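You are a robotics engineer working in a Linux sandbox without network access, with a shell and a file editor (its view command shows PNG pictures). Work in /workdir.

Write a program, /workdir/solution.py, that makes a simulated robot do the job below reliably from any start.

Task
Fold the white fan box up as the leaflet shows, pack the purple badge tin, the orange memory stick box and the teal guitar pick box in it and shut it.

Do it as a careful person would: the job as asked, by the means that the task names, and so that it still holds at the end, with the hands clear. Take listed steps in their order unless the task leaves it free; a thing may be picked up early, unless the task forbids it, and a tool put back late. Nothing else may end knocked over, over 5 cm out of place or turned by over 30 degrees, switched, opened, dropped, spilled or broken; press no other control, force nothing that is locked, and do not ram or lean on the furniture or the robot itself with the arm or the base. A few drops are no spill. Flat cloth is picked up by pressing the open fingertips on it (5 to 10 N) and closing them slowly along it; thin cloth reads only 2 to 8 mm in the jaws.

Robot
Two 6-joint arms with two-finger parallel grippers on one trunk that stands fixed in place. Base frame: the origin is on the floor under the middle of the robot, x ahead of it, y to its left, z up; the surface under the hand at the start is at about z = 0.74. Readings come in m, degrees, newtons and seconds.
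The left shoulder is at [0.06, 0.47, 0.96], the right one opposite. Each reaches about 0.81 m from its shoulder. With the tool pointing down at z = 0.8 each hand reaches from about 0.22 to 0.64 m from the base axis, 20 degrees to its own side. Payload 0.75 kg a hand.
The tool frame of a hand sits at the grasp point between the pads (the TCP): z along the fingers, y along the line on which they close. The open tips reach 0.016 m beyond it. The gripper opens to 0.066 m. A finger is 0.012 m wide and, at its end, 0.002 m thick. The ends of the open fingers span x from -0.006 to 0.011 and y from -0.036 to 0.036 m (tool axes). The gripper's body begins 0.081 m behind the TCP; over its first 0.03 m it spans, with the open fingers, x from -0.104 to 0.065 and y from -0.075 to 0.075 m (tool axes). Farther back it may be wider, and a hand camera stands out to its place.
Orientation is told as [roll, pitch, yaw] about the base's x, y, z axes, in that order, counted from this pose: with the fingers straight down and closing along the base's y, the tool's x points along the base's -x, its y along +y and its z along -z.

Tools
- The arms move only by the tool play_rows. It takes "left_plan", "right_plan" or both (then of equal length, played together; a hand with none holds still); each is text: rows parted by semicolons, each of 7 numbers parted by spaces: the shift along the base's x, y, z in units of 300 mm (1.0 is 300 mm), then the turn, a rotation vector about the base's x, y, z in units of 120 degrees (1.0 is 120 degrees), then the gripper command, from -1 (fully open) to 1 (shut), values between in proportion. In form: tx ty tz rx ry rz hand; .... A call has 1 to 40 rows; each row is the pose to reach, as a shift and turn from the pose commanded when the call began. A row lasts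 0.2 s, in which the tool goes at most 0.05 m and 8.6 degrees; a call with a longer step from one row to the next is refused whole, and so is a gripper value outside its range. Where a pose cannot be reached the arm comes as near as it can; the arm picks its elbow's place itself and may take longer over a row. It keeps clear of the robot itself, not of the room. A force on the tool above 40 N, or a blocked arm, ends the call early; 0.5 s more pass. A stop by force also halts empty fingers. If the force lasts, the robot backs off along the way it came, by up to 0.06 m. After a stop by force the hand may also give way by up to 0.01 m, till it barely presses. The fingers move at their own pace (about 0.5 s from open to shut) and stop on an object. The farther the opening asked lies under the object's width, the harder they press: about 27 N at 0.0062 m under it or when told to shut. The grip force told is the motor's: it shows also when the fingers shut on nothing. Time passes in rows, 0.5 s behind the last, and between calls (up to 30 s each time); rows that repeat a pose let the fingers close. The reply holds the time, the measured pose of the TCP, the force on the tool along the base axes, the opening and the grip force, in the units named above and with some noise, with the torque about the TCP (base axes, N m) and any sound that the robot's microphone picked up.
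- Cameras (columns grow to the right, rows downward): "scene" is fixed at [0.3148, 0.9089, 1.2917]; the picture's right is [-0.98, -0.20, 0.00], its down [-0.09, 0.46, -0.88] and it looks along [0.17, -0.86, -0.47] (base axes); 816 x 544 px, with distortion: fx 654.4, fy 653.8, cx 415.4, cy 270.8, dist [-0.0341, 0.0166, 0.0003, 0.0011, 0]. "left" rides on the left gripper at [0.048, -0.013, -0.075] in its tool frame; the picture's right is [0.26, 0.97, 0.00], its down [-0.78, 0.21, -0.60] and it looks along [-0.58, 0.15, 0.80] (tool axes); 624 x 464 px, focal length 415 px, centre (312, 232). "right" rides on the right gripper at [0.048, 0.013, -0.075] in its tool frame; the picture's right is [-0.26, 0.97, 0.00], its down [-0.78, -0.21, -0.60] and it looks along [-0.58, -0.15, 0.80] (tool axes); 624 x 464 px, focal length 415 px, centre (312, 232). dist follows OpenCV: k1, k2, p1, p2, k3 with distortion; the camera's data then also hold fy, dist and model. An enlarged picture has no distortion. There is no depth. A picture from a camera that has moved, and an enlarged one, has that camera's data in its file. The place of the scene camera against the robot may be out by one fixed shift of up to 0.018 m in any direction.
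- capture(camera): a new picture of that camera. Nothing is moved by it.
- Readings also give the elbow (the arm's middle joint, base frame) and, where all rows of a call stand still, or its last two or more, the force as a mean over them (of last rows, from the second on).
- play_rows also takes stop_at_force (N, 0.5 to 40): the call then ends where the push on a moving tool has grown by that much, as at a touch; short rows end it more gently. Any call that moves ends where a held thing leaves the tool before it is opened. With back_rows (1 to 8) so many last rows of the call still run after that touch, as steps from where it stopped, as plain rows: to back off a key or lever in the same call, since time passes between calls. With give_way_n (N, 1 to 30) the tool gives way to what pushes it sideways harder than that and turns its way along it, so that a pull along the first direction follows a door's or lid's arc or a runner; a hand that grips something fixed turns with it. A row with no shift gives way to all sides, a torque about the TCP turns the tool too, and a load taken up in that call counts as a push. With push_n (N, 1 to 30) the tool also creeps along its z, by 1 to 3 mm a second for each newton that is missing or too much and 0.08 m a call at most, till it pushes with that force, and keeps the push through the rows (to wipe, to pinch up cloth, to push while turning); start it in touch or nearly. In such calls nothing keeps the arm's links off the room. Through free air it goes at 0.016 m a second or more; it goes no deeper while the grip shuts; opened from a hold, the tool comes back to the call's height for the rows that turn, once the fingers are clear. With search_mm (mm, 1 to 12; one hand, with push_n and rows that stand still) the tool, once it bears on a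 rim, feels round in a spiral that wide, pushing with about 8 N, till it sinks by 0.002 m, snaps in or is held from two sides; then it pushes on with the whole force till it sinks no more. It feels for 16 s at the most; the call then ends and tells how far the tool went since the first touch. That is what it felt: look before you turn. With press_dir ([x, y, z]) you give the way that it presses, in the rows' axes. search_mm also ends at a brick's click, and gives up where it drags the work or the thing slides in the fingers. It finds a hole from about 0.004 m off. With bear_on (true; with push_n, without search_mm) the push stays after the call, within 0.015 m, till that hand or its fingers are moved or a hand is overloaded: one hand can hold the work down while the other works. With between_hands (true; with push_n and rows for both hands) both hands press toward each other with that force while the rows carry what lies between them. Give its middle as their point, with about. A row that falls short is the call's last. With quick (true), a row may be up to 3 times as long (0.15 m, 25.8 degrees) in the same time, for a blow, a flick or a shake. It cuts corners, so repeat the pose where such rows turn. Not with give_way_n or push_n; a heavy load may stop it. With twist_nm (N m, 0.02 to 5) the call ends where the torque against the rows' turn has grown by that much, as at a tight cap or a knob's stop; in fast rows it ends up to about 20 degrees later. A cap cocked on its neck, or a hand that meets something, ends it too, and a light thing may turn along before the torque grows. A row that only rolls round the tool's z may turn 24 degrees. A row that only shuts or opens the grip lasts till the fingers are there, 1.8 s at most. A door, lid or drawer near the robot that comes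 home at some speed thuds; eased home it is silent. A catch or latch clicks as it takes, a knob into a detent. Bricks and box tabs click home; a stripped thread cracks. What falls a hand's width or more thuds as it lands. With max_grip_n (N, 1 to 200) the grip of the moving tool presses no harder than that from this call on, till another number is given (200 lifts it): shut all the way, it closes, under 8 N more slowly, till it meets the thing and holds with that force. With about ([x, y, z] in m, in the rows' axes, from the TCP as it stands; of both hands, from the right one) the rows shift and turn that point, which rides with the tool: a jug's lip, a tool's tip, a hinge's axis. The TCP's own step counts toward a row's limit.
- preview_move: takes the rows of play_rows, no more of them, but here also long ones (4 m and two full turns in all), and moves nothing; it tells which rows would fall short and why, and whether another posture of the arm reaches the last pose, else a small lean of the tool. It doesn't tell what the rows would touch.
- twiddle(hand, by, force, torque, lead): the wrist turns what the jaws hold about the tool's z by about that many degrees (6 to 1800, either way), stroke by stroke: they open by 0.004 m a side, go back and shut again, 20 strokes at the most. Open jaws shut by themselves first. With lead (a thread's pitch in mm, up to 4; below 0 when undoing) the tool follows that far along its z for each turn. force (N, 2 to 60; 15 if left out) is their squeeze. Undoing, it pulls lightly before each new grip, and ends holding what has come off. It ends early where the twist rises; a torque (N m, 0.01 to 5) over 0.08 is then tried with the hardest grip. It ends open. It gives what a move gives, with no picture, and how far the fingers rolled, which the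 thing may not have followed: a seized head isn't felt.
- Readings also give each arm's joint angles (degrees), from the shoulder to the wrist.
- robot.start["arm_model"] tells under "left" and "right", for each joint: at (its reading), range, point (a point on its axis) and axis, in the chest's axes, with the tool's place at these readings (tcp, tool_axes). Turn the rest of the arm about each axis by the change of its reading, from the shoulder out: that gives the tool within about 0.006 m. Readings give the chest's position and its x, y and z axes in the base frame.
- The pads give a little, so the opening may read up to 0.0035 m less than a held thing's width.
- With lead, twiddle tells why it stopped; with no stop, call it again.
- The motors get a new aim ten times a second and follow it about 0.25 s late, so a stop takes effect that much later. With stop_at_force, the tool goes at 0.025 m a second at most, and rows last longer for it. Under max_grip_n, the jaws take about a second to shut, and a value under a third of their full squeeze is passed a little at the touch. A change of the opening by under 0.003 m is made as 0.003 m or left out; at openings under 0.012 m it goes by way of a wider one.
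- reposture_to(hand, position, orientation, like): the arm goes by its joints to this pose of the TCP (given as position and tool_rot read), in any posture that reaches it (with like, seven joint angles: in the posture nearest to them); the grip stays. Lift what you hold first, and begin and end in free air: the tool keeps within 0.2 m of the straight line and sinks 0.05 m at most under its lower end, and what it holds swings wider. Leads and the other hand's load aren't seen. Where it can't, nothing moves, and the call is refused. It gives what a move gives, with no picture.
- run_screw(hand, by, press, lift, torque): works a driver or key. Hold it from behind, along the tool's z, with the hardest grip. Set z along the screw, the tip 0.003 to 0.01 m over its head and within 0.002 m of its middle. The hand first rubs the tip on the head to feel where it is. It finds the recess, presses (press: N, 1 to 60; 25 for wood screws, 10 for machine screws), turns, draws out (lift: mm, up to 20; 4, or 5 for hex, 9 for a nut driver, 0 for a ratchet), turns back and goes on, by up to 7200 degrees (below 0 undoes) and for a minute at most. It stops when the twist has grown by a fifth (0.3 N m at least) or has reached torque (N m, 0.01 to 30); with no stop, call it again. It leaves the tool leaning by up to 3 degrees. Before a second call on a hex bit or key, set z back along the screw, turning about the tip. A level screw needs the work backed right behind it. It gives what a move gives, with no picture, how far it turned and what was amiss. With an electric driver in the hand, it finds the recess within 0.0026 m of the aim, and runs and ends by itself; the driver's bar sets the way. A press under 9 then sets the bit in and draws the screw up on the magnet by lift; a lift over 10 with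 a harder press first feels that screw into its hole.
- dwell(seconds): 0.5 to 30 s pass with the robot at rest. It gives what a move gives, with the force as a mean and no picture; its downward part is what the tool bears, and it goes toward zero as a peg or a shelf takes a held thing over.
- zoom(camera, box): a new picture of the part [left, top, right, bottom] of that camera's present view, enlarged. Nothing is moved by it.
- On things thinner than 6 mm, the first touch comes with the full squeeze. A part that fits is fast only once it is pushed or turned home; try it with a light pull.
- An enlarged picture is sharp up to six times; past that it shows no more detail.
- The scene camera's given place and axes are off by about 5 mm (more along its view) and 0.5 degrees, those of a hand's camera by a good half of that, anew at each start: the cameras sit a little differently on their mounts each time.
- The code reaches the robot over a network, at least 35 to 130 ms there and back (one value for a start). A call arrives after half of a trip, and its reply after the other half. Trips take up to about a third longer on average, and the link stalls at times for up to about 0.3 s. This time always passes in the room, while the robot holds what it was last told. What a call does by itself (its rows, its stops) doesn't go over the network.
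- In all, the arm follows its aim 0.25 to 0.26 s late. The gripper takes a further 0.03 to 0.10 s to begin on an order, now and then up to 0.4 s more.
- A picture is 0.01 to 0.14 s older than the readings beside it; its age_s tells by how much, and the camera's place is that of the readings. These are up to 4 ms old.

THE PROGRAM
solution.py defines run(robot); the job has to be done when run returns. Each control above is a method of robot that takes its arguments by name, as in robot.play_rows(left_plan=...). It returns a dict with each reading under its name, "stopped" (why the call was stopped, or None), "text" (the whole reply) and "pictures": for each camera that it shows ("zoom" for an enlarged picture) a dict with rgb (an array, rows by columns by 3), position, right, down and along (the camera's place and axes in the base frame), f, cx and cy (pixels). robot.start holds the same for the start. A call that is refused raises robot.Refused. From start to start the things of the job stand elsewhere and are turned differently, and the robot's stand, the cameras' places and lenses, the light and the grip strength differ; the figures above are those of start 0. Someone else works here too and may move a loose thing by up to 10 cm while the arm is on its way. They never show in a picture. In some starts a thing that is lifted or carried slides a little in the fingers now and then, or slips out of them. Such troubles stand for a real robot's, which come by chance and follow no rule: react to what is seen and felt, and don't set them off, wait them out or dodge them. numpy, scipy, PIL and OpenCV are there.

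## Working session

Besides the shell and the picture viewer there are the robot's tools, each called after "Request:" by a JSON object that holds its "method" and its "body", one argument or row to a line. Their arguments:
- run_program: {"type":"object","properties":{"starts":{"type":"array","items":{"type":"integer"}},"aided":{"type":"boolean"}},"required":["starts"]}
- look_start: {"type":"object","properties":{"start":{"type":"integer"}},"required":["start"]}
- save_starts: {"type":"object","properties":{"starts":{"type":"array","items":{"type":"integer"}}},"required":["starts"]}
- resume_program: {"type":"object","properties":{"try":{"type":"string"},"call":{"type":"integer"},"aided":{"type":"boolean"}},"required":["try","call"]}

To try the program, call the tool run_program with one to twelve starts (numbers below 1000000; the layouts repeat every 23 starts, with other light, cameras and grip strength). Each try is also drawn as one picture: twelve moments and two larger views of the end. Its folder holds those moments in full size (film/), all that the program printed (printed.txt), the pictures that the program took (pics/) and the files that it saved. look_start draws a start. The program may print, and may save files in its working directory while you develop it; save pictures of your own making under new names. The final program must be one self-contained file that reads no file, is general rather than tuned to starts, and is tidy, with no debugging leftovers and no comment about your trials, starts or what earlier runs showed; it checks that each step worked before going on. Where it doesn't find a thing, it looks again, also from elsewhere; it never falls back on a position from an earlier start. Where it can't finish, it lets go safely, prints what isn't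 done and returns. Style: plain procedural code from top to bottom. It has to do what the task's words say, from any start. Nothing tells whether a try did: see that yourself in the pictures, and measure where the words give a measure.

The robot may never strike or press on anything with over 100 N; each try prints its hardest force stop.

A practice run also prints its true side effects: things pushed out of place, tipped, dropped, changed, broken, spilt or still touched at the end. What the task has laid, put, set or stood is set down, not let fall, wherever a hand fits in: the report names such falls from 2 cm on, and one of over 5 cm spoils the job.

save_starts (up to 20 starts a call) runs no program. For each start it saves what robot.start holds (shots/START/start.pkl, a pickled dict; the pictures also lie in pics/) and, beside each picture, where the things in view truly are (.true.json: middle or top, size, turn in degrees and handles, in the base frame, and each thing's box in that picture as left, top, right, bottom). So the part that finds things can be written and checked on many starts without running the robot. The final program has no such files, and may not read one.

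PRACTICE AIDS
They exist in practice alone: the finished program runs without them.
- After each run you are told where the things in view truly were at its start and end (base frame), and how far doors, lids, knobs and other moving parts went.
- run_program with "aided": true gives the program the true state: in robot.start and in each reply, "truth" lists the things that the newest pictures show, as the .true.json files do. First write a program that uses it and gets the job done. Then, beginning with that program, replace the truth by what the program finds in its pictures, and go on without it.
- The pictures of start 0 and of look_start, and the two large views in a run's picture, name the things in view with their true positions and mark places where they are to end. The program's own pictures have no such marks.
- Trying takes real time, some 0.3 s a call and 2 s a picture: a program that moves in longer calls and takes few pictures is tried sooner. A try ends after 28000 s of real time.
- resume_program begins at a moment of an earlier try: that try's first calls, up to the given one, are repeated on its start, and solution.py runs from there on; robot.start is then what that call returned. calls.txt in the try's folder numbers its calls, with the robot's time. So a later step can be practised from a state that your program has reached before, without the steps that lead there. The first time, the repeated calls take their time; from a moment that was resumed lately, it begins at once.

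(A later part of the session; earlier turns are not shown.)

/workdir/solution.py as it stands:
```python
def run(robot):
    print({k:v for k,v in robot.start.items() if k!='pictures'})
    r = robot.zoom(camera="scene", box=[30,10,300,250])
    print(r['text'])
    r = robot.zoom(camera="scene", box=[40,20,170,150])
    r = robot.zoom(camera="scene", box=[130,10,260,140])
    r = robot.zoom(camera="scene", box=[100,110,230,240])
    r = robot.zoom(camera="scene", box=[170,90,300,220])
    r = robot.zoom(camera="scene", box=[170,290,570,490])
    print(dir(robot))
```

View /workdir/runs/002_start0/pics/001_zoom.png

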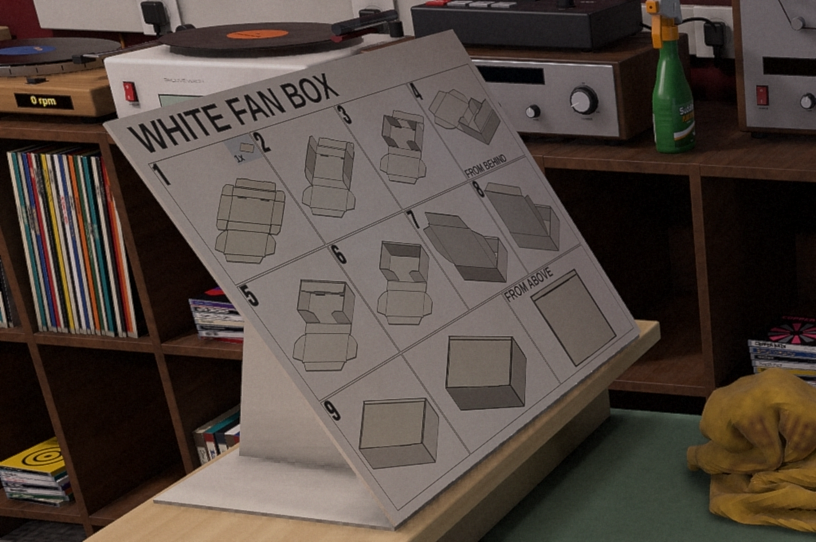

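View /workdir/runs/002_start0/pics/006_zoom.png

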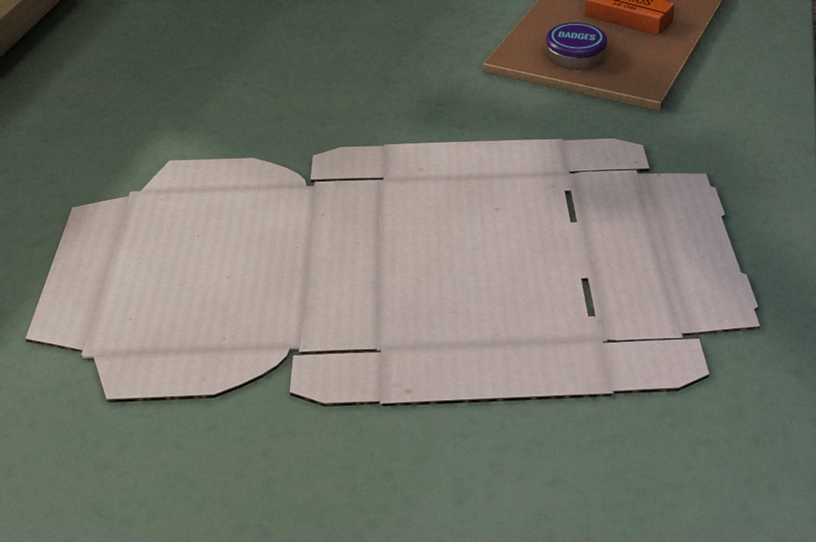

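View /workdir/runs/002_start0/film.png

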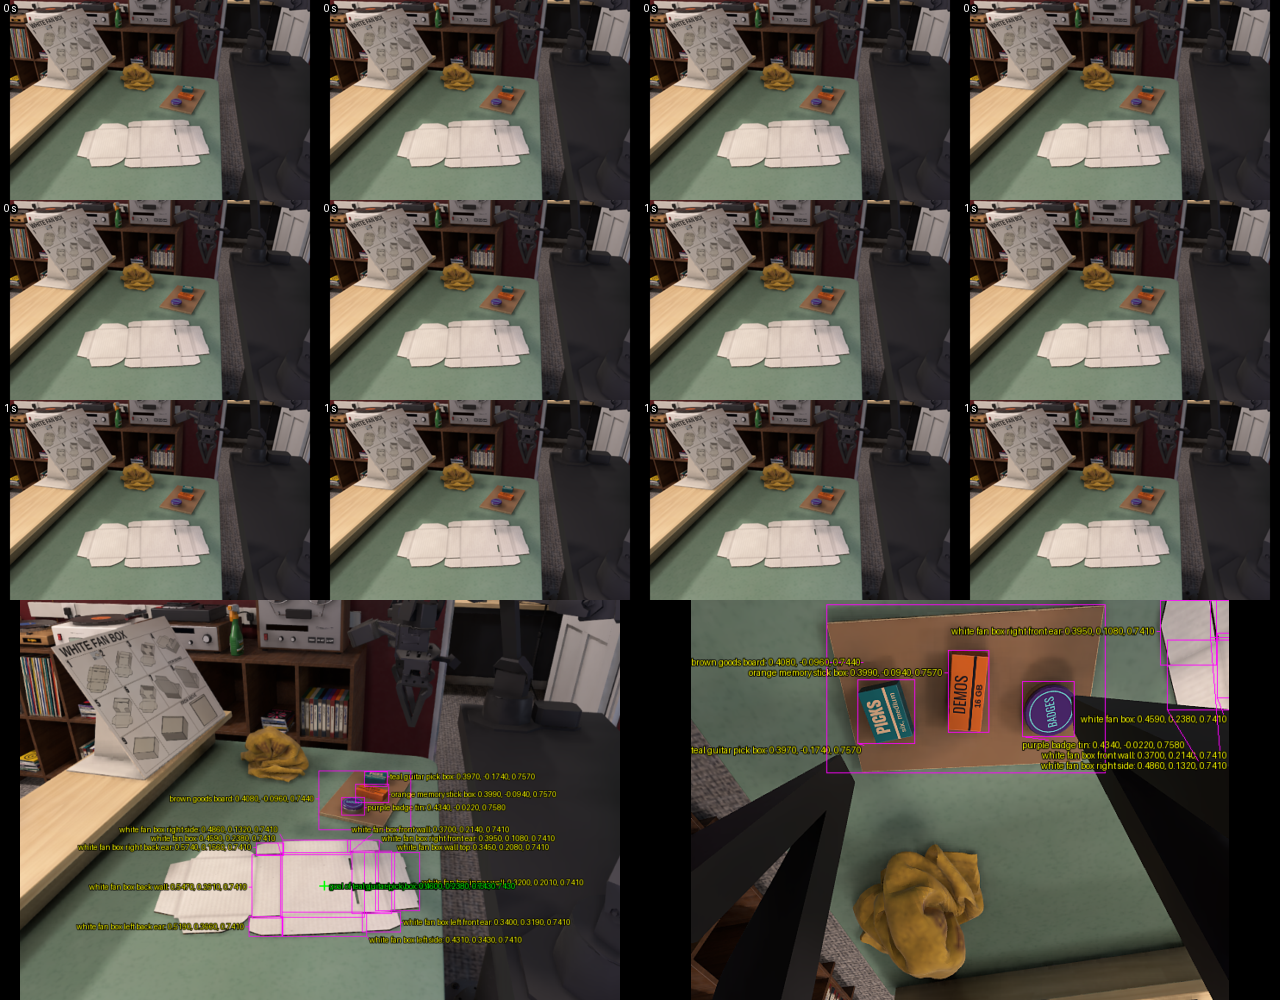

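```bash
cd /workdir; mkdir -p dev; cat > dev/m1.py <<'EOF'
import cv2, numpy as np, pickle, json
ims=[]
for s in range(20):
    d=pickle.load(open(f'shots/{s}/start.pkl','rb'))
    im=d['pictures']['scene']['rgb'][...,::-1].copy()
    cv2.putText(im,str(s),(10,40),0,1.5,(0,255,255),3)
    ims.append(cv2.resize(im,(480,320),interpolation=cv2.INTER_AREA))
    t=json.load(open(f'shots/{s}/pics/000_scene.true.json'))['things']
    print(s, d['pictures']['scene']['position'], d['left_position'], d['right_position'], d['chest position'])
    for x in t:
        if 'size' in x: print('   ',x['name'],x.get('centre',x.get('top')),x['size'],x['yaw'])
cv2.imwrite('dev/all0.png',np.vstack([np.hstack(ims[i*4:i*4+4]) for i in range(5)]))
ims=[cv2.imread(f'runs/002_start0/pics/00{i}_zoom.png') for i in (2,3,4,5)]
print([i.shape for i in ims])
cv2.imwrite('dev/leaf.png',np.vstack([np.hstack(ims[:2]),np.hstack(ims[2:])]))
EOF
python3 dev/m1.py
```

```text
0 [0.3148 0.9089 1.2917] [0.3226, 0.1444, 1.04] [0.3427, -0.0838, 1.015] [0.0, -0.0, 0.96]
    white fan box [0.459, 0.238, 0.741] [0.173, 0.138, 0.003] -75.0
    purple badge tin [0.434, -0.022, 0.758] [0.05, 0.05, 0.018] -180.0
    white fan box inside [0.46, 0.238, 0.743] [0.146, 0.101] -75.0
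    orange memory stick box [0.399, -0.094, 0.757] [0.07, 0.032, 0.017] 161.0
    teal guitar pick box [0.397, -0.174, 0.757] [0.052, 0.038, 0.017] 177.0
    brown goods board [0.408, -0.096, 0.744] [0.15, 0.24, 0.009] 168.0
1 [-0.0956  1.1006  1.422 ] [0.3312, 0.1226, 1.0477] [0.335, -0.1084, 0.9759] [0.0, 0.0002, 0.9602]
    white fan box [0.438, 0.235, 0.741] [0.173, 0.138, 0.003] -79.0
    purple badge tin [0.374, -0.086, 0.758] [0.05, 0.05, 0.018] -118.0
    white fan box inside [0.439, 0.235, 0.743] [0.146, 0.101] -79.0
    orange memory stick box [0.422, -0.151, 0.757] [0.07, 0.032, 0.017] -137.0
    teal guitar pick box [0.491, -0.189, 0.757] [0.052, 0.038, 0.017] -121.0
    brown goods board [0.428, -0.143, 0.744] [0.15, 0.24, 0.009] -130.0
2 [ 0.2904 -0.8724  1.055 ] [0.3936, 0.1348, 0.9752] [0.3683, -0.1948, 0.973] [0.0001, -0.0001, 0.96]
    white fan box [0.523, 0.173, 0.741] [0.173, 0.138, 0.003] 3.0
    purple badge tin [0.491, -0.126, 0.758] [0.05, 0.05, 0.018] 162.0
    white fan box inside [0.523, 0.175, 0.743] [0.146, 0.101] 3.0
    orange memory stick box [0.435, -0.183, 0.757] [0.07, 0.032, 0.017] 143.0
    teal guitar pick box [0.409, -0.258, 0.757] [0.052, 0.038, 0.017] 159.0
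    brown goods board [0.443, -0.188, 0.744] [0.15, 0.24, 0.009] 150.0
3 [ 0.22   -0.7141  1.0875] [0.3489, 0.2291, 1.0706] [0.2836, -0.052, 1.0505] [-0.0, -0.0001, 0.96]
    white fan box [0.421, 0.29, 0.741] [0.173, 0.138, 0.003] -91.0
    purple badge tin [0.438, -0.018, 0.758] [0.05, 0.05, 0.018] -167.0
    white fan box inside [0.422, 0.29, 0.743] [0.146, 0.101] -91.0
    orange memory stick box [0.42, -0.096, 0.757] [0.07, 0.032, 0.017] 174.0
    teal guitar pick box [0.437, -0.174, 0.757] [0.052, 0.038, 0.017] -170.0
    brown goods board [0.43, -0.096, 0.744] [0.15, 0.24, 0.009] -179.0
4 [ 0.3711 -0.841   1.2567] [0.2736, 0.0931, 1.0717] [0.3674, -0.197, 1.0097] [0.0001, -0.0001, 0.96]
    white fan box [0.446, 0.179, 0.741] [0.173, 0.138, 0.003] -59.0
    purple badge tin [0.446, -0.276, 0.758] [0.05, 0.05, 0.018] 47.0
    white fan box inside [0.447, 0.18, 0.743] [0.146, 0.101] -59.0
    orange memory stick box [0.418, -0.201, 0.757] [0.07, 0.032, 0.017] 28.0
    teal guitar pick box [0.36, -0.146, 0.757] [0.052, 0.038, 0.017] 44.0
    brown goods board [0.41, -0.207, 0.744] [0.15, 0.24, 0.009] 35.0
5 [0.1693 0.916  1.095 ] [0.4016, 0.2265, 0.9788] [0.3258, -0.1344, 1.0157] [-0.0, 0.0001, 0.9602]
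    white fan box [0.364, 0.195, 0.741] [0.173, 0.138, 0.003] -108.0
    purple badge tin [0.443, -0.205, 0.758] [0.05, 0.05, 0.018] 75.0
    white fan box inside [0.366, 0.194, 0.743] [0.146, 0.101] -108.0
    orange memory stick box [0.382, -0.152, 0.757] [0.07, 0.032, 0.017] 56.0
    teal guitar pick box [0.306, -0.13, 0.757] [0.052, 0.038, 0.017] 72.0
    brown goods board [0.378, -0.161, 0.744] [0.15, 0.24, 0.009] 63.0
6 [0.0944 0.9252 1.0956] [0.3353, 0.1102, 1.0338] [0.3606, -0.2087, 1.0061] [0.0, 0.0001, 0.96]
    white fan box [0.448, 0.164, 0.741] [0.173, 0.138, 0.003] -35.0
    purple badge tin [0.392, -0.211, 0.758] [0.05, 0.05, 0.018] -60.0
    white fan box inside [0.449, 0.166, 0.743] [0.146, 0.101] -35.0
    orange memory stick box [0.472, -0.206, 0.757] [0.07, 0.032, 0.017] -79.0
    teal guitar pick box [0.542, -0.168, 0.757] [0.052, 0.038, 0.017] -63.0
    brown goods board [0.469, -0.197, 0.744] [0.15, 0.24, 0.009] -72.0
7 [ 0.4739 -0.8915  1.1582] [0.3687, 0.1957, 0.9976] [0.326, -0.135, 1.0607] [0.0, 0.0001, 0.9601]
    white fan box [0.492, 0.216, 0.741] [0.173, 0.138, 0.003] 8.0
    purple badge tin [0.543, -0.205, 0.758] [0.05, 0.05, 0.018] 97.0
    white fan box inside [0.492, 0.218, 0.743] [0.146, 0.101] 8.0
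    orange memory stick box [0.467, -0.178, 0.757] [0.07, 0.032, 0.017] 78.0
    teal guitar pick box [0.388, -0.186, 0.757] [0.052, 0.038, 0.017] 94.0
    brown goods board [0.466, -0.188, 0.744] [0.15, 0.24, 0.009] 85.0
8 [0.0988 0.9082 1.1449] [0.3327, 0.1191, 1.0468] [0.3098, -0.1696, 1.0638] [0.0002, -0.0, 0.9603]
    white fan box [0.441, 0.144, 0.741] [0.173, 0.138, 0.003] -16.0
    purple badge tin [0.394, -0.254, 0.758] [0.05, 0.05, 0.018] 22.0
    white fan box inside [0.442, 0.146, 0.743] [0.146, 0.101] -16.0
    orange memory stick box [0.4, -0.174, 0.757] [0.07, 0.032, 0.017] 3.0
    teal guitar pick box [0.372, -0.1, 0.757] [0.052, 0.038, 0.017] 19.0
    brown goods board [0.39, -0.176, 0.744] [0.15, 0.24, 0.009] 10.0
9 [ 0.4132 -0.7799  1.3012] [0.3854, 0.1591, 0.9783] [0.3109, -0.1679, 1.064] [0.0002, -0.0001, 0.96]
    white fan box [0.512, 0.195, 0.741] [0.173, 0.138, 0.003] 0.0
    purple badge tin [0.342, -0.201, 0.758] [0.05, 0.05, 0.018] -13.0
    white fan box inside [0.512, 0.197, 0.743] [0.146, 0.101] 0.0
    orange memory stick box [0.394, -0.139, 0.757] [0.07, 0.032, 0.017] -32.0
    teal guitar pick box [0.413, -0.062, 0.757] [0.052, 0.038, 0.017] -16.0
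    brown goods board [0.385, -0.135, 0.744] [0.15, 0.24, 0.009] -25.0
10 [ 0.2609 -0.7326  1.1777] [0.3848, 0.3307, 1.0717] [0.2873, -0.0263, 1.0463] [-0.0, -0.0002, 0.9601]
    white fan box [0.458, 0.287, 0.741] [0.173, 0.138, 0.003] -47.0
    purple badge tin [0.396, 0.032, 0.758] [0.05, 0.05, 0.018] -160.0
    white fan box inside [0.459, 0.289, 0.743] [0.146, 0.101] -47.0
    orange memory stick box [0.387, -0.048, 0.757] [0.07, 0.032, 0.017] -179.0
    teal guitar pick box [0.413, -0.123, 0.757] [0.052, 0.038, 0.017] -163.0
    brown goods board [0.397, -0.046, 0.744] [0.15, 0.24, 0.009] -172.0
11 [ 0.1635 -0.722   1.2903] [0.3036, 0.1805, 1.068] [0.3347, -0.1095, 1.0417] [0.0001, 0.0, 0.9601]
    white fan box [0.334, 0.275, 0.741] [0.173, 0.138, 0.003] -112.0
    purple badge tin [0.45, -0.057, 0.758] [0.05, 0.05, 0.018] 131.0
    white fan box inside [0.335, 0.274, 0.743] [0.146, 0.101] -112.0
    orange memory stick box [0.372, -0.077, 0.757] [0.07, 0.032, 0.017] 112.0
    teal guitar pick box [0.311, -0.128, 0.757] [0.052, 0.038, 0.017] 128.0
    brown goods board [0.377, -0.086, 0.744] [0.15, 0.24, 0.009] 119.0
12 [0.2021 1.1283 1.1943] [0.4403, 0.3914, 1.0714] [0.3495, -0.048, 1.0101] [-0.0001, -0.0001, 0.9601]
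    white fan box [0.391, 0.304, 0.741] [0.173, 0.138, 0.003] -29.0
    purple badge tin [0.296, -0.05, 0.758] [0.05, 0.05, 0.018] -87.0
    white fan box inside [0.391, 0.305, 0.743] [0.146, 0.101] -29.0
    orange memory stick box [0.37, -0.082, 0.757] [0.07, 0.032, 0.017] -106.0
    teal guitar pick box [0.449, -0.08, 0.757] [0.052, 0.038, 0.017] -90.0
    brown goods board [0.371, -0.072, 0.744] [0.15, 0.24, 0.009] -99.0
13 [0.0779 0.8388 1.0544] [0.3968, 0.1974, 1.0047] [0.3883, -0.1497, 0.9807] [-0.0, 0.0001, 0.9599]
    white fan box [0.411, 0.211, 0.741] [0.173, 0.138, 0.003] -89.0
    purple badge tin [0.391, -0.155, 0.758] [0.05, 0.05, 0.018] 15.0
    white fan box inside [0.413, 0.211, 0.743] [0.146, 0.101] -89.0
    orange memory stick box [0.407, -0.077, 0.757] [0.07, 0.032, 0.017] -4.0
    teal guitar pick box [0.388, 0.001, 0.757] [0.052, 0.038, 0.017] 12.0
    brown goods board [0.397, -0.077, 0.744] [0.15, 0.24, 0.009] 3.0
14 [ 1.2968 -1.2565  1.5437] [0.2765, 0.0828, 1.0682] [0.3221, -0.144, 1.0507] [-0.0, -0.0, 0.96]
    white fan box [0.319, 0.133, 0.741] [0.173, 0.138, 0.003] -73.0
    purple badge tin [0.589, -0.166, 0.758] [0.05, 0.05, 0.018] 64.0
    white fan box inside [0.32, 0.134, 0.743] [0.146, 0.101] -73.0
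    orange memory stick box [0.539, -0.102, 0.757] [0.07, 0.032, 0.017] 45.0
    teal guitar pick box [0.468, -0.066, 0.757] [0.052, 0.038, 0.017] 61.0
    brown goods board [0.533, -0.11, 0.744] [0.15, 0.24, 0.009] 52.0
15 [-0.0308  0.8635  1.2082] [0.3491, 0.2295, 1.0537] [0.3958, -0.1262, 0.9673] [-0.0, 0.0, 0.9601]
    white fan box [0.525, 0.224, 0.741] [0.173, 0.138, 0.003] -5.0
    purple badge tin [0.422, -0.064, 0.758] [0.05, 0.05, 0.018] -166.0
    white fan box inside [0.526, 0.225, 0.743] [0.146, 0.101] -5.0
    orange memory stick box [0.405, -0.142, 0.757] [0.07, 0.032, 0.017] 175.0
    teal guitar pick box [0.423, -0.22, 0.757] [0.052, 0.038, 0.017] -169.0
    brown goods board [0.415, -0.142, 0.744] [0.15, 0.24, 0.009] -178.0
16 [0.0764 0.875  1.2954] [0.3523, 0.2238, 1.0654] [0.3444, -0.0725, 1.0157] [0.0001, -0.0001, 0.96]
    white fan box [0.381, 0.279, 0.741] [0.173, 0.138, 0.003] -87.0
    purple badge tin [0.368, -0.126, 0.758] [0.05, 0.05, 0.018] 33.0
    white fan box inside [0.382, 0.279, 0.743] [0.146, 0.101] -87.0
    orange memory stick box [0.358, -0.046, 0.757] [0.07, 0.032, 0.017] 14.0
    teal guitar pick box [0.316, 0.021, 0.757] [0.052, 0.038, 0.017] 30.0
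    brown goods board [0.349, -0.05, 0.744] [0.15, 0.24, 0.009] 21.0
17 [0.2861 0.9619 1.1302] [0.3327, 0.118, 1.0493] [0.3655, -0.2013, 0.9916] [0.0001, 0.0001, 0.9602]
    white fan box [0.48, 0.101, 0.741] [0.173, 0.138, 0.003] -13.0
    purple badge tin [0.483, -0.277, 0.758] [0.05, 0.05, 0.018] 77.0
    white fan box inside [0.48, 0.103, 0.743] [0.146, 0.101] -13.0
    orange memory stick box [0.421, -0.226, 0.757] [0.07, 0.032, 0.017] 58.0
    teal guitar pick box [0.344, -0.206, 0.757] [0.052, 0.038, 0.017] 74.0
    brown goods board [0.417, -0.235, 0.744] [0.15, 0.24, 0.009] 65.0
18 [0.2189 1.3009 1.352 ] [0.4019, 0.3297, 1.0136] [0.2793, -0.069, 0.9456] [0.0001, 0.0001, 0.9599]
    white fan box [0.434, 0.281, 0.741] [0.173, 0.138, 0.003] -68.0
    purple badge tin [0.448, -0.175, 0.758] [0.05, 0.05, 0.018] 38.0
    white fan box inside [0.435, 0.282, 0.743] [0.146, 0.101] -68.0
    orange memory stick box [0.433, -0.096, 0.757] [0.07, 0.032, 0.017] 19.0
    teal guitar pick box [0.385, -0.032, 0.757] [0.052, 0.038, 0.017] 35.0
    brown goods board [0.424, -0.1, 0.744] [0.15, 0.24, 0.009] 26.0
19 [ 0.4365 -0.9575  1.2357] [0.335, 0.11, 0.9756] [0.4296, -0.2925, 1.0074] [0.0001, 0.0, 0.96]
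    white fan box [0.355, 0.093, 0.741] [0.173, 0.138, 0.003] -80.0
    purple badge tin [0.318, -0.175, 0.758] [0.05, 0.05, 0.018] -101.0
    white fan box inside [0.357, 0.094, 0.743] [0.146, 0.101] -80.0
    orange memory stick box [0.382, -0.223, 0.757] [0.07, 0.032, 0.017] -120.0
    teal guitar pick box [0.46, -0.239, 0.757] [0.052, 0.038, 0.017] -104.0
    brown goods board [0.386, -0.214, 0.744] [0.15, 0.24, 0.009] -113.0
[(542, 816, 3), (542, 816, 3), (542, 816, 3), (542, 816, 3)]
```

View /workdir/dev/all0.png

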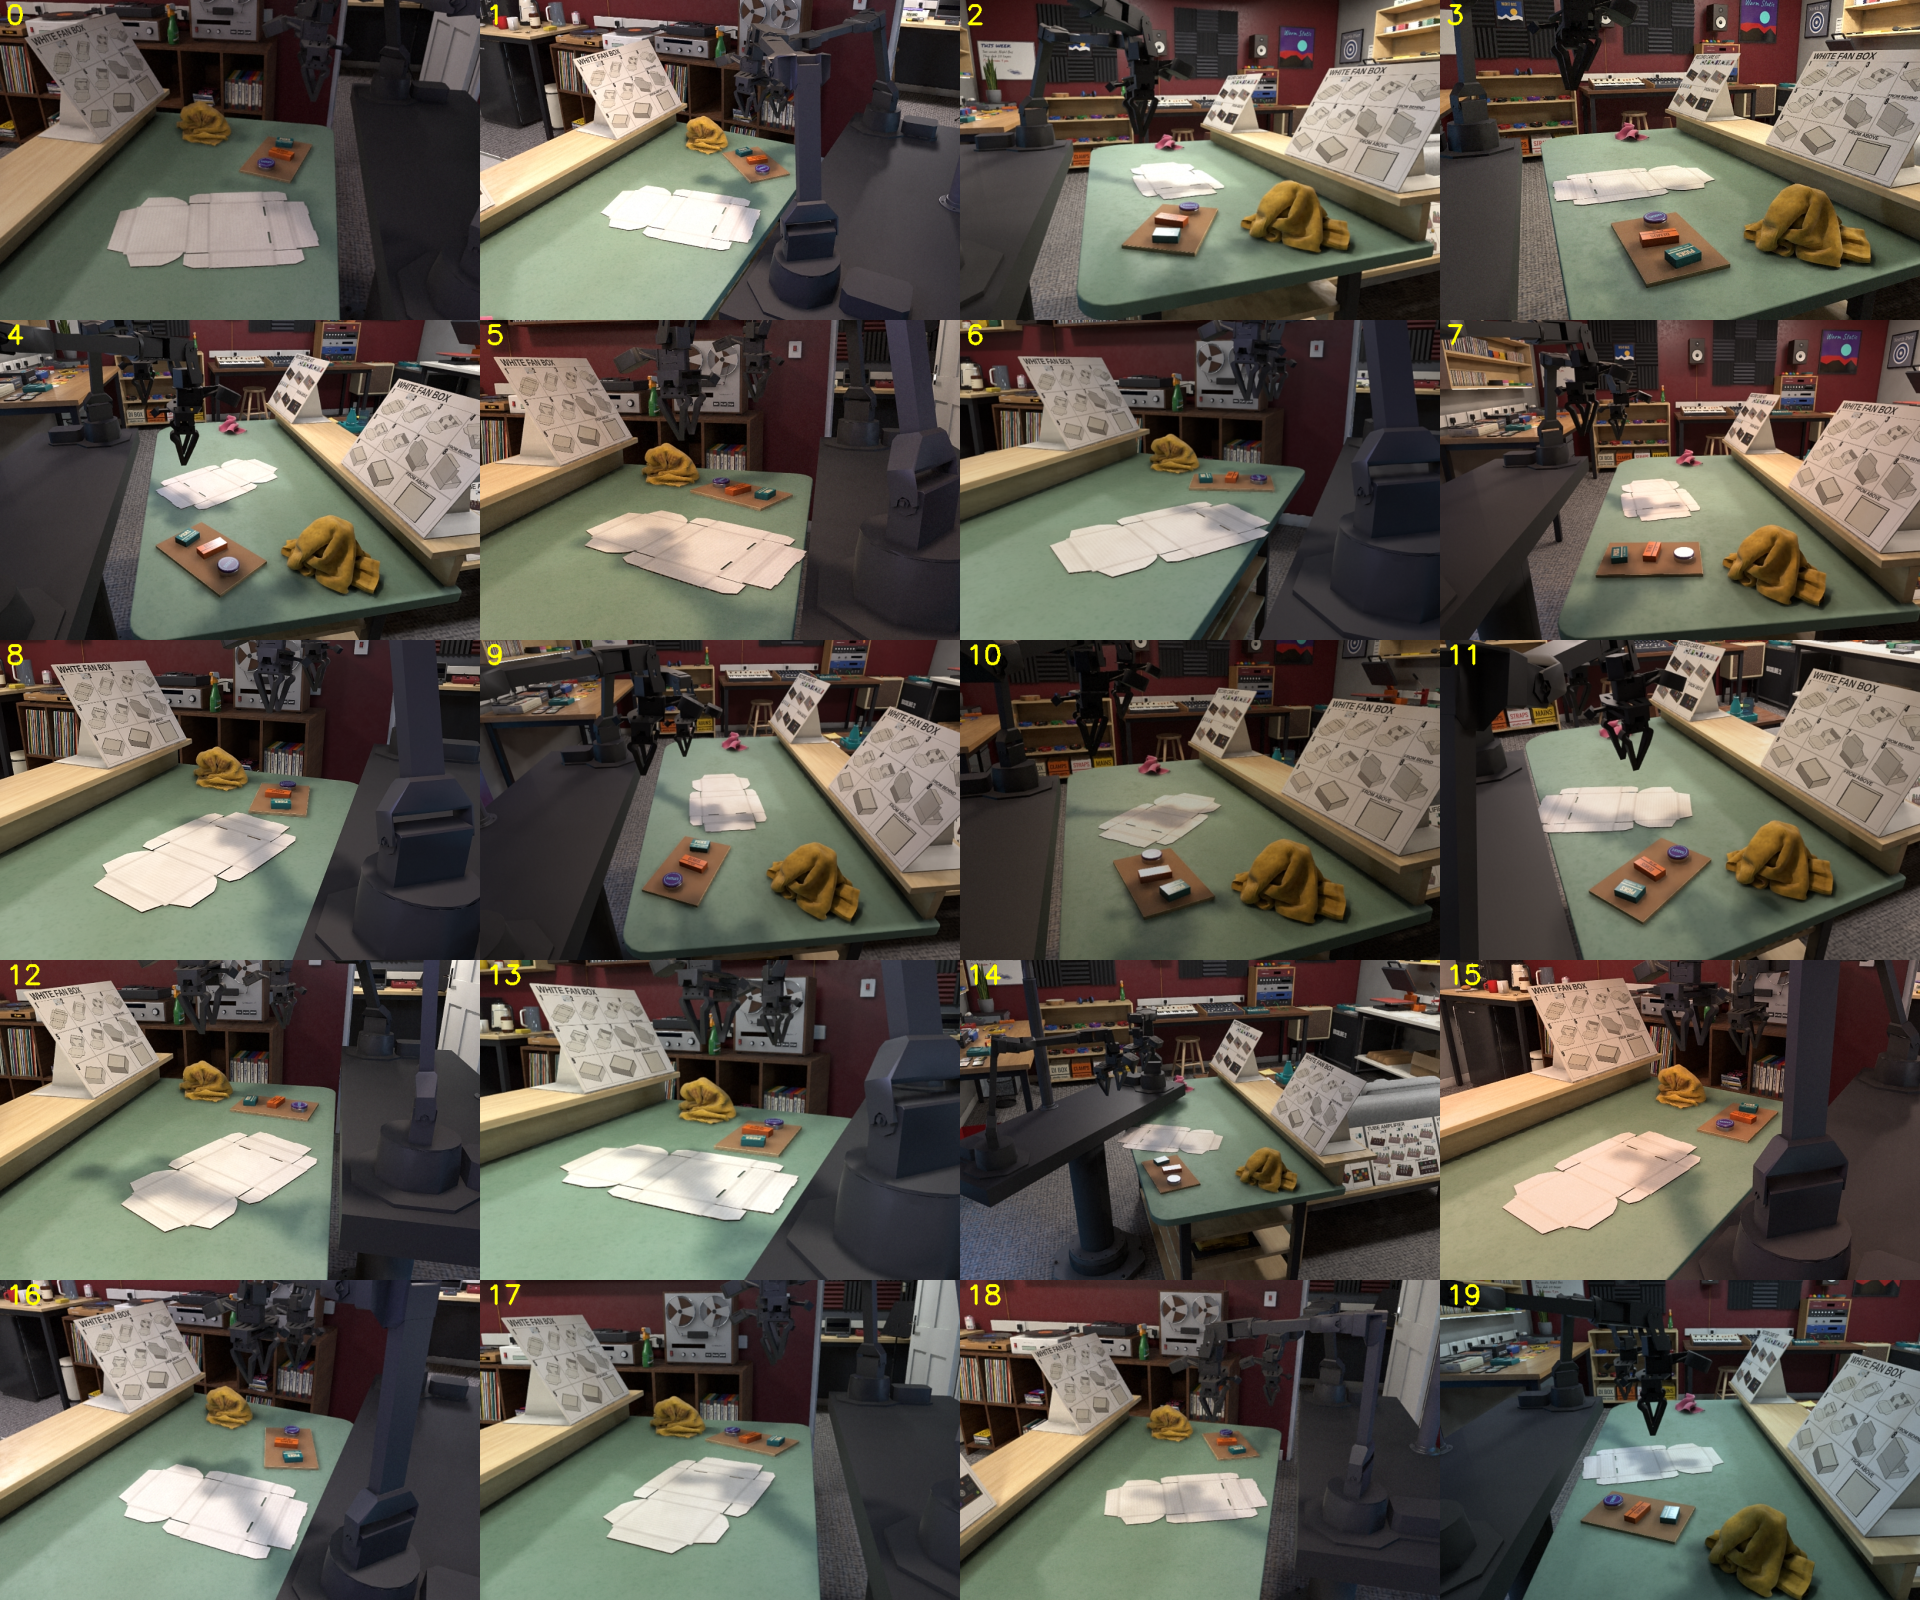

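View /workdir/dev/leaf.png

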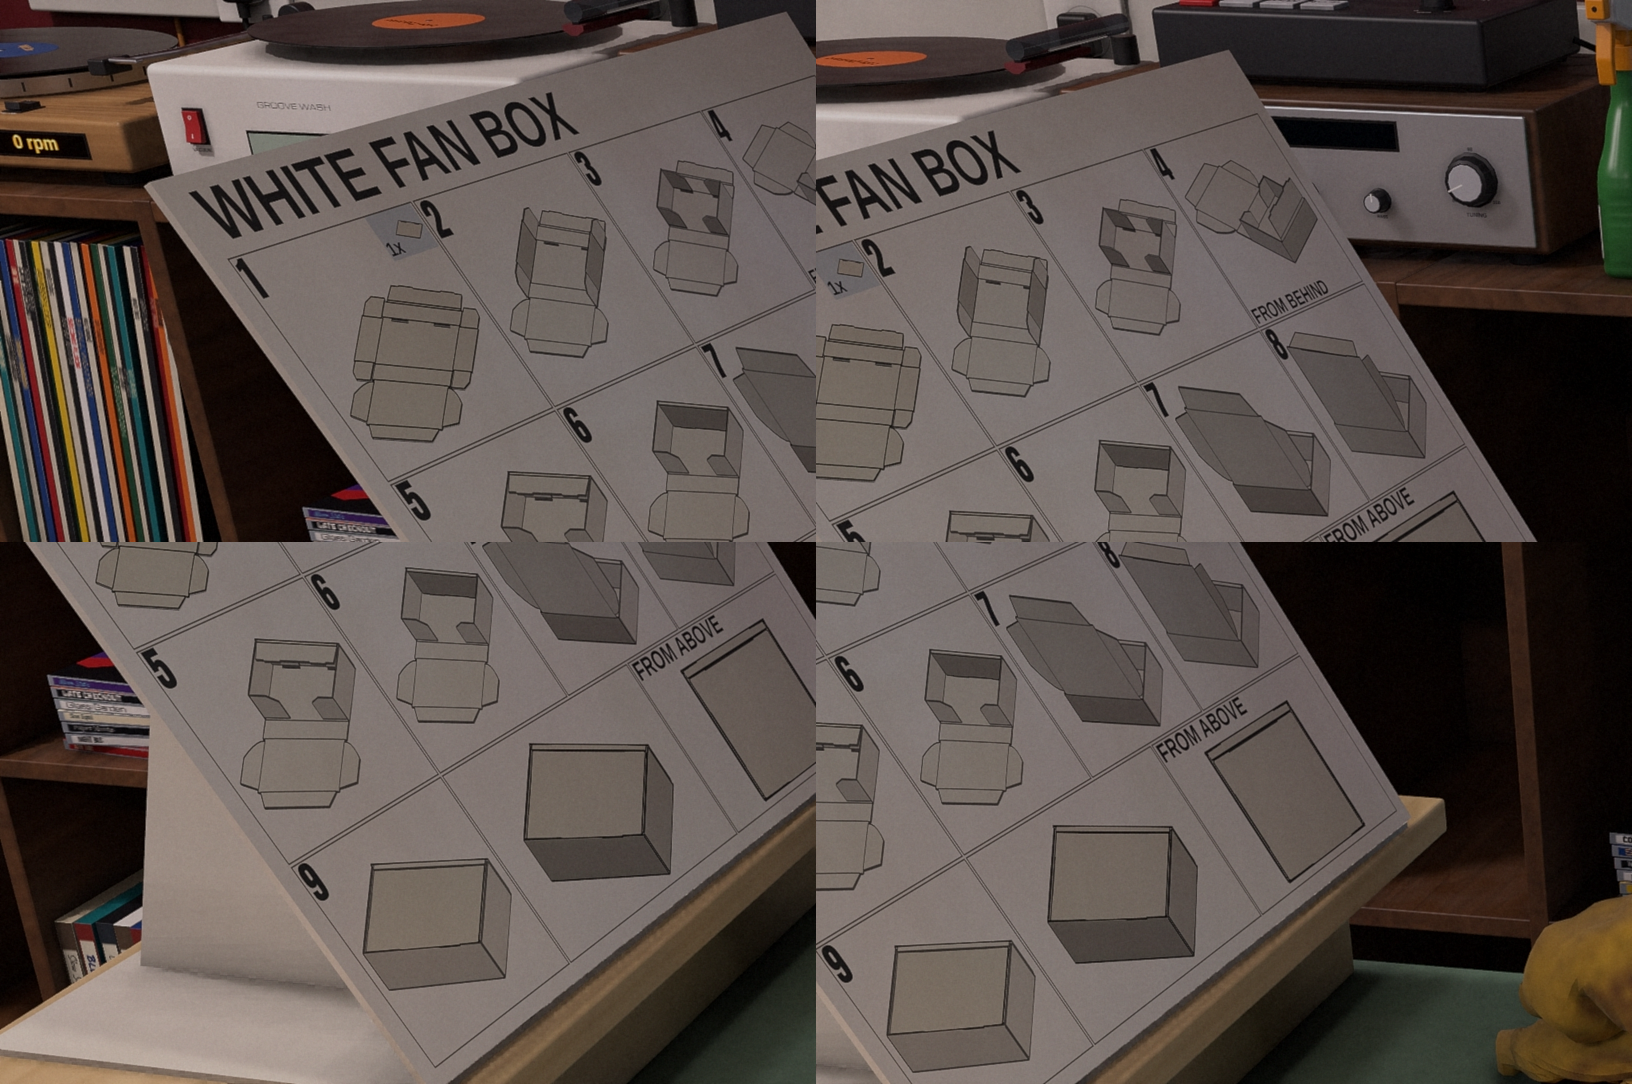

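```bash
cd /workdir; cat > solution.py <<'EOF'
def run(robot):
    for b in ([530,100,680,200],[660,110,810,210],[510,170,660,270],[650,180,800,280],[180,100,420,260]):
        r = robot.zoom(camera="scene", box=b)
    for k,v in robot.start['pictures'].items():
        print(k,{a:b for a,b in v.items() if a!='rgb'})
    for t in robot.start['truth']: print(t)
EOF
```

```text
(no output)
```

Request:
{"method": "run_program", "body": {
  "starts": [2],
  "aided": true
}}

```text
start 2: the program ran to its end; ended at 1 s after 5 calls; force stops 0; side effects: none; picture: runs/003_start2/film.png
truly, at the start (base frame, m): white fan box middle [0.523, 0.173, 0.741], turned 3.0 degrees; purple badge tin middle [0.491, -0.126, 0.758], turned 162.0 degrees; white fan box inside top [0.523, 0.175, 0.743], turned 3.0 degrees; orange memory stick box middle [0.435, -0.183, 0.757], turned 143.0 degrees; teal guitar pick box middle [0.409, -0.258, 0.757], turned 159.0 degrees; white fan box left side middle [0.414, 0.168, 0.741], turned to 0.0 degrees (shut 90.0, open 0.0); brown goods board middle [0.443, -0.188, 0.744], turned 150.0 degrees; white fan box left front ear middle [0.42, 0.074, 0.741], turned to -0.0 degrees (shut 90.0, open 0.0); white fan box left back ear middle [0.41, 0.259, 0.741], turned to 0.0 degrees (shut 90.0, open 0.0); white fan box front wall middle [0.528, 0.082, 0.741], turned to -0.0 degrees (shut 90.0, open 0.0); white fan box wall top middle [0.53, 0.056, 0.741], turned to -0.0 degrees (shut 90.0, open 0.0); white fan box inner wall middle [0.531, 0.031, 0.741], turned to 0.0 degrees (shut 90.0, open 0.0); white fan box back wall middle [0.518, 0.265, 0.741], turned to -0.0 degrees (shut 90.0, open 0.0); white fan box left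 lid wing middle [0.415, 0.349, 0.741], turned to 0.0 degrees (shut 90.0, open 0.0); white fan box right side middle [0.632, 0.179, 0.741], turned to 0.0 degrees (shut 90.0, open 0.0); white fan box lid middle [0.514, 0.351, 0.741], turned to 0.0 degrees (shut 90.0, open 0.0)
truly, at the end (base frame, m): white fan box middle [0.523, 0.173, 0.741], turned 3.0 degrees; purple badge tin middle [0.491, -0.126, 0.758], turned 162.0 degrees; white fan box inside top [0.523, 0.175, 0.743], turned 3.0 degrees; orange memory stick box middle [0.435, -0.183, 0.757], turned 143.0 degrees; teal guitar pick box middle [0.409, -0.258, 0.757], turned 159.0 degrees; white fan box left side middle [0.414, 0.168, 0.741], turned to 0.0 degrees (shut 90.0, open 0.0); brown goods board middle [0.443, -0.188, 0.744], turned 150.0 degrees; white fan box left front ear middle [0.42, 0.074, 0.741], turned to -0.0 degrees (shut 90.0, open 0.0); white fan box left back ear middle [0.41, 0.259, 0.741], turned to 0.0 degrees (shut 90.0, open 0.0); white fan box front wall middle [0.528, 0.082, 0.741], turned to -0.0 degrees (shut 90.0, open 0.0); white fan box wall top middle [0.53, 0.056, 0.741], turned to -0.0 degrees (shut 90.0, open 0.0); white fan box inner wall middle [0.531, 0.031, 0.741], turned to 0.0 degrees (shut 90.0, open 0.0); white fan box back wall middle [0.518, 0.265, 0.741], turned to -0.0 degrees (shut 90.0, open 0.0); white fan box left lid wing middle [0.415, 0.349, 0.741], turned to 0.0 degrees (shut 90.0, open 0.0); white fan box right side middle [0.632, 0.179, 0.741], turned to 0.0 degrees (shut 90.0, open 0.0); white fan box lid middle [0.514, 0.351, 0.741], turned to 0.0 degrees (shut 90.0, open 0.0)
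truly, parts that move: white fan box left side turns from 90 (shut) to 0 (open) degrees: 0 at the start, 0 to 0 on the way, 0 at the end; white fan box left front ear turns from 90 (shut) to 0 (open) degrees: -0 at the start, -0 to -0 on the way, -0 at the end; white fan box left back ear turns from 90 (shut) to 0 (open) degrees: 0 at the start, 0 to 0 on the way, 0 at the end; white fan box front wall turns from 90 (shut) to 0 (open) degrees: -0 at the start, -0 to -0 on the way, -0 at the end; white fan box wall top turns from 90 (shut) to 0 (open) degrees: -0 at the start, -0 to -0 on the way, -0 at the end; white fan box inner wall turns from 90 (shut) to 0 (open) degrees: 0 at the start, 0 to 0 on the way, 0 at the end; white fan box back wall turns from 90 (shut) to 0 (open) degrees: -0 at the start, -0 to -0 on the way, -0 at the end; white fan box left lid wing turns from 90 (shut) to 0 (open) degrees: 0 at the start, 0 to 0 on the way, 0 at the end
23, 0.175, 0.743], 'size': [0.146, 0.101], 'yaw': 3.0}
{'name': 'orange memory stick box', 'centre': [0.435, -0.183, 0.757], 'size': [0.07, 0.032, 0.017], 'yaw': 143.0, 'tilt': 0, 'foot_top_z': [0.749, 0.766]}
{'name': 'teal guitar pick box', 'centre': [0.409, -0.258, 0.757], 'size': [0.052, 0.038, 0.017], 'yaw': 159.0, 'tilt': 0, 'foot_top_z': [0.749, 0.766]}
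{'name': 'white fan box left side', 'centre': [0.414, 0.168, 0.741], 'moves': 'turns', 'axis': [-0.05, 1.0, 0.0], 'pivot': [0.437, 0.169, 0.741], 'now': 0.0, 'shut_open': [90.0, 0.0]}
{'name': 'brown goods board', 'centre': [0.443, -0.188, 0.744], 'size': [0.15, 0.24, 0.009], 'yaw': 150.0, 'tilt': 0, 'foot_top_z': [0.74, 0.749]}
{'name': 'white fan box left front ear', 'centre': [0.42, 0.074, 0.741], 'handles': [[0.43, 0.052, 0.741]], 'moves': 'turns', 'axis': [-1.0, -0.05, 0.0], 'pivot': [0.417, 0.102, 0.741], 'now': -0.0, 'shut_open': [90.0, 0.0]}
{'name': 'white fan box left back ear', 'centre': [0.41, 0.259, 0.741], 'handles': [[0.418, 0.278, 0.741]], 'moves': 'turns', 'axis': [1.0, 0.05, 0.0], 'pivot': [0.41, 0.233, 0.741], 'now': 0.0, 'shut_open': [90.0, 0.0]}
{'name': 'white fan box front wall', 'centre': [0.528, 0.082, 0.741], 'moves': 'turns', 'axis': [-1.0, -0.05, 0.0], 'pivot': [0.527, 0.104, 0.741], 'now': -0.0, 'shut_open': [90.0, 0.0]}
{'name': 'white fan box wall top', 'centre': [0.53, 0.056, 0.741], 'moves': 'turns', 'axis': [-1.0, -0.05, 0.0], 'pivot': [0.529, 0.059, 0.741], 'now': -0.0, 'shut_open': [90.0, 0.0]}
{'name': 'white fan box inner wall', 'centre': [0.531, 0.031, 0.741], 'handles': [[0.532, 0.016, 0.741]], 'moves': 'turns', 'axis': [-1.0, -0.05, 0.0], 'pivot': [0.53, 0.053, 0.741], 'now': 0.0, 'shut_open': [90.0, 0.0]}
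{'name': 'white fan box back wall', 'centre': [0.518, 0.265, 0.741], 'moves': 'turns', 'axis': [1.0, 0.05, 0.0], 'pivot': [0.52, 0.242, 0.741], 'now': -0.0, 'shut_open': [90.0, 0.0]}
{'name': 'white fan box left lid wing', 'centre': [0.415, 0.349, 0.741], 'handles': [[0.402, 0.359, 0.741]], 'moves': 'turns', 'axis': [-0.05, 1.0, 0.0], 'pivot': [0.432, 0.347, 0.741], 'now': 0.0, 'shut_open': [90.0, 0.0]}
{'name': 'white fan box right side', 'centre': [0.632, 0.179, 0.741], 'moves': 'turns', 'axis': [0.05, -1.0, 0.0], 'pivot': [0.61, 0.178, 0.741], 'now': 0.0, 'shut_open': [90.0, 0.0]}
{'name': 'white fan box lid', 'centre': [0.514, 0.351, 0.741], 'moves': 'turns', 'axis': [1.0, 0.05, 0.0], 'pivot': [0.517, 0.287, 0.741], 'now': 0.0, 'shut_open': [90.0, 0.0]}
```

```bash
cd /workdir; cat > dev/m2.py <<'EOF'
import cv2, numpy as np
ims=[cv2.imread(f'runs/003_start2/pics/00{i}_zoom.png') for i in (1,2,3,4)]
cv2.imwrite('dev/leaf.png',np.vstack([np.hstack(ims[:2]),np.hstack(ims[2:])]))
EOF
python3 dev/m2.py; python3 - <<'EOF'
import json,glob
seen={}
import numpy as np
for s in range(20):
  for c in ('scene','left','right'):
    t=json.load(open(f'/workdir/shots/{s}/pics/000_{c}.true.json'))['things']
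    b=[x for x in t if x['name']=='white fan box']
    if not b: 
        continue
    b=b[0]
    a=np.radians(b['yaw']);R=np.array([[np.cos(a),np.sin(a)],[-np.sin(a),np.cos(a)]])
    for x in t:
        if 'pivot' in x:
            f=lambda p:R@(np.array(p[:2])-b['centre'][:2])
            seen.setdefault(x['name'],[]).append(np.r_[f(x['centre']),f(x['pivot']),f(x.get('handles',[[0,0]])[0]) if 'handles' in x else [0,0],R@x['axis'][:2],x['shut_open']])
        elif x['name'] not in seen: seen.setdefault('other '+x['name'],[]).append(np.r_[x['size'][:2]])
np.set_printoptions(precision=4,suppress=True,linewidth=200)
for k,v in seen.items(): print(k,len(v),np.mean(v,0))
EOF
```

```text
Traceback (most recent call last):
  File "<stdin>", line 16, in <module>
KeyError: 'size'
```

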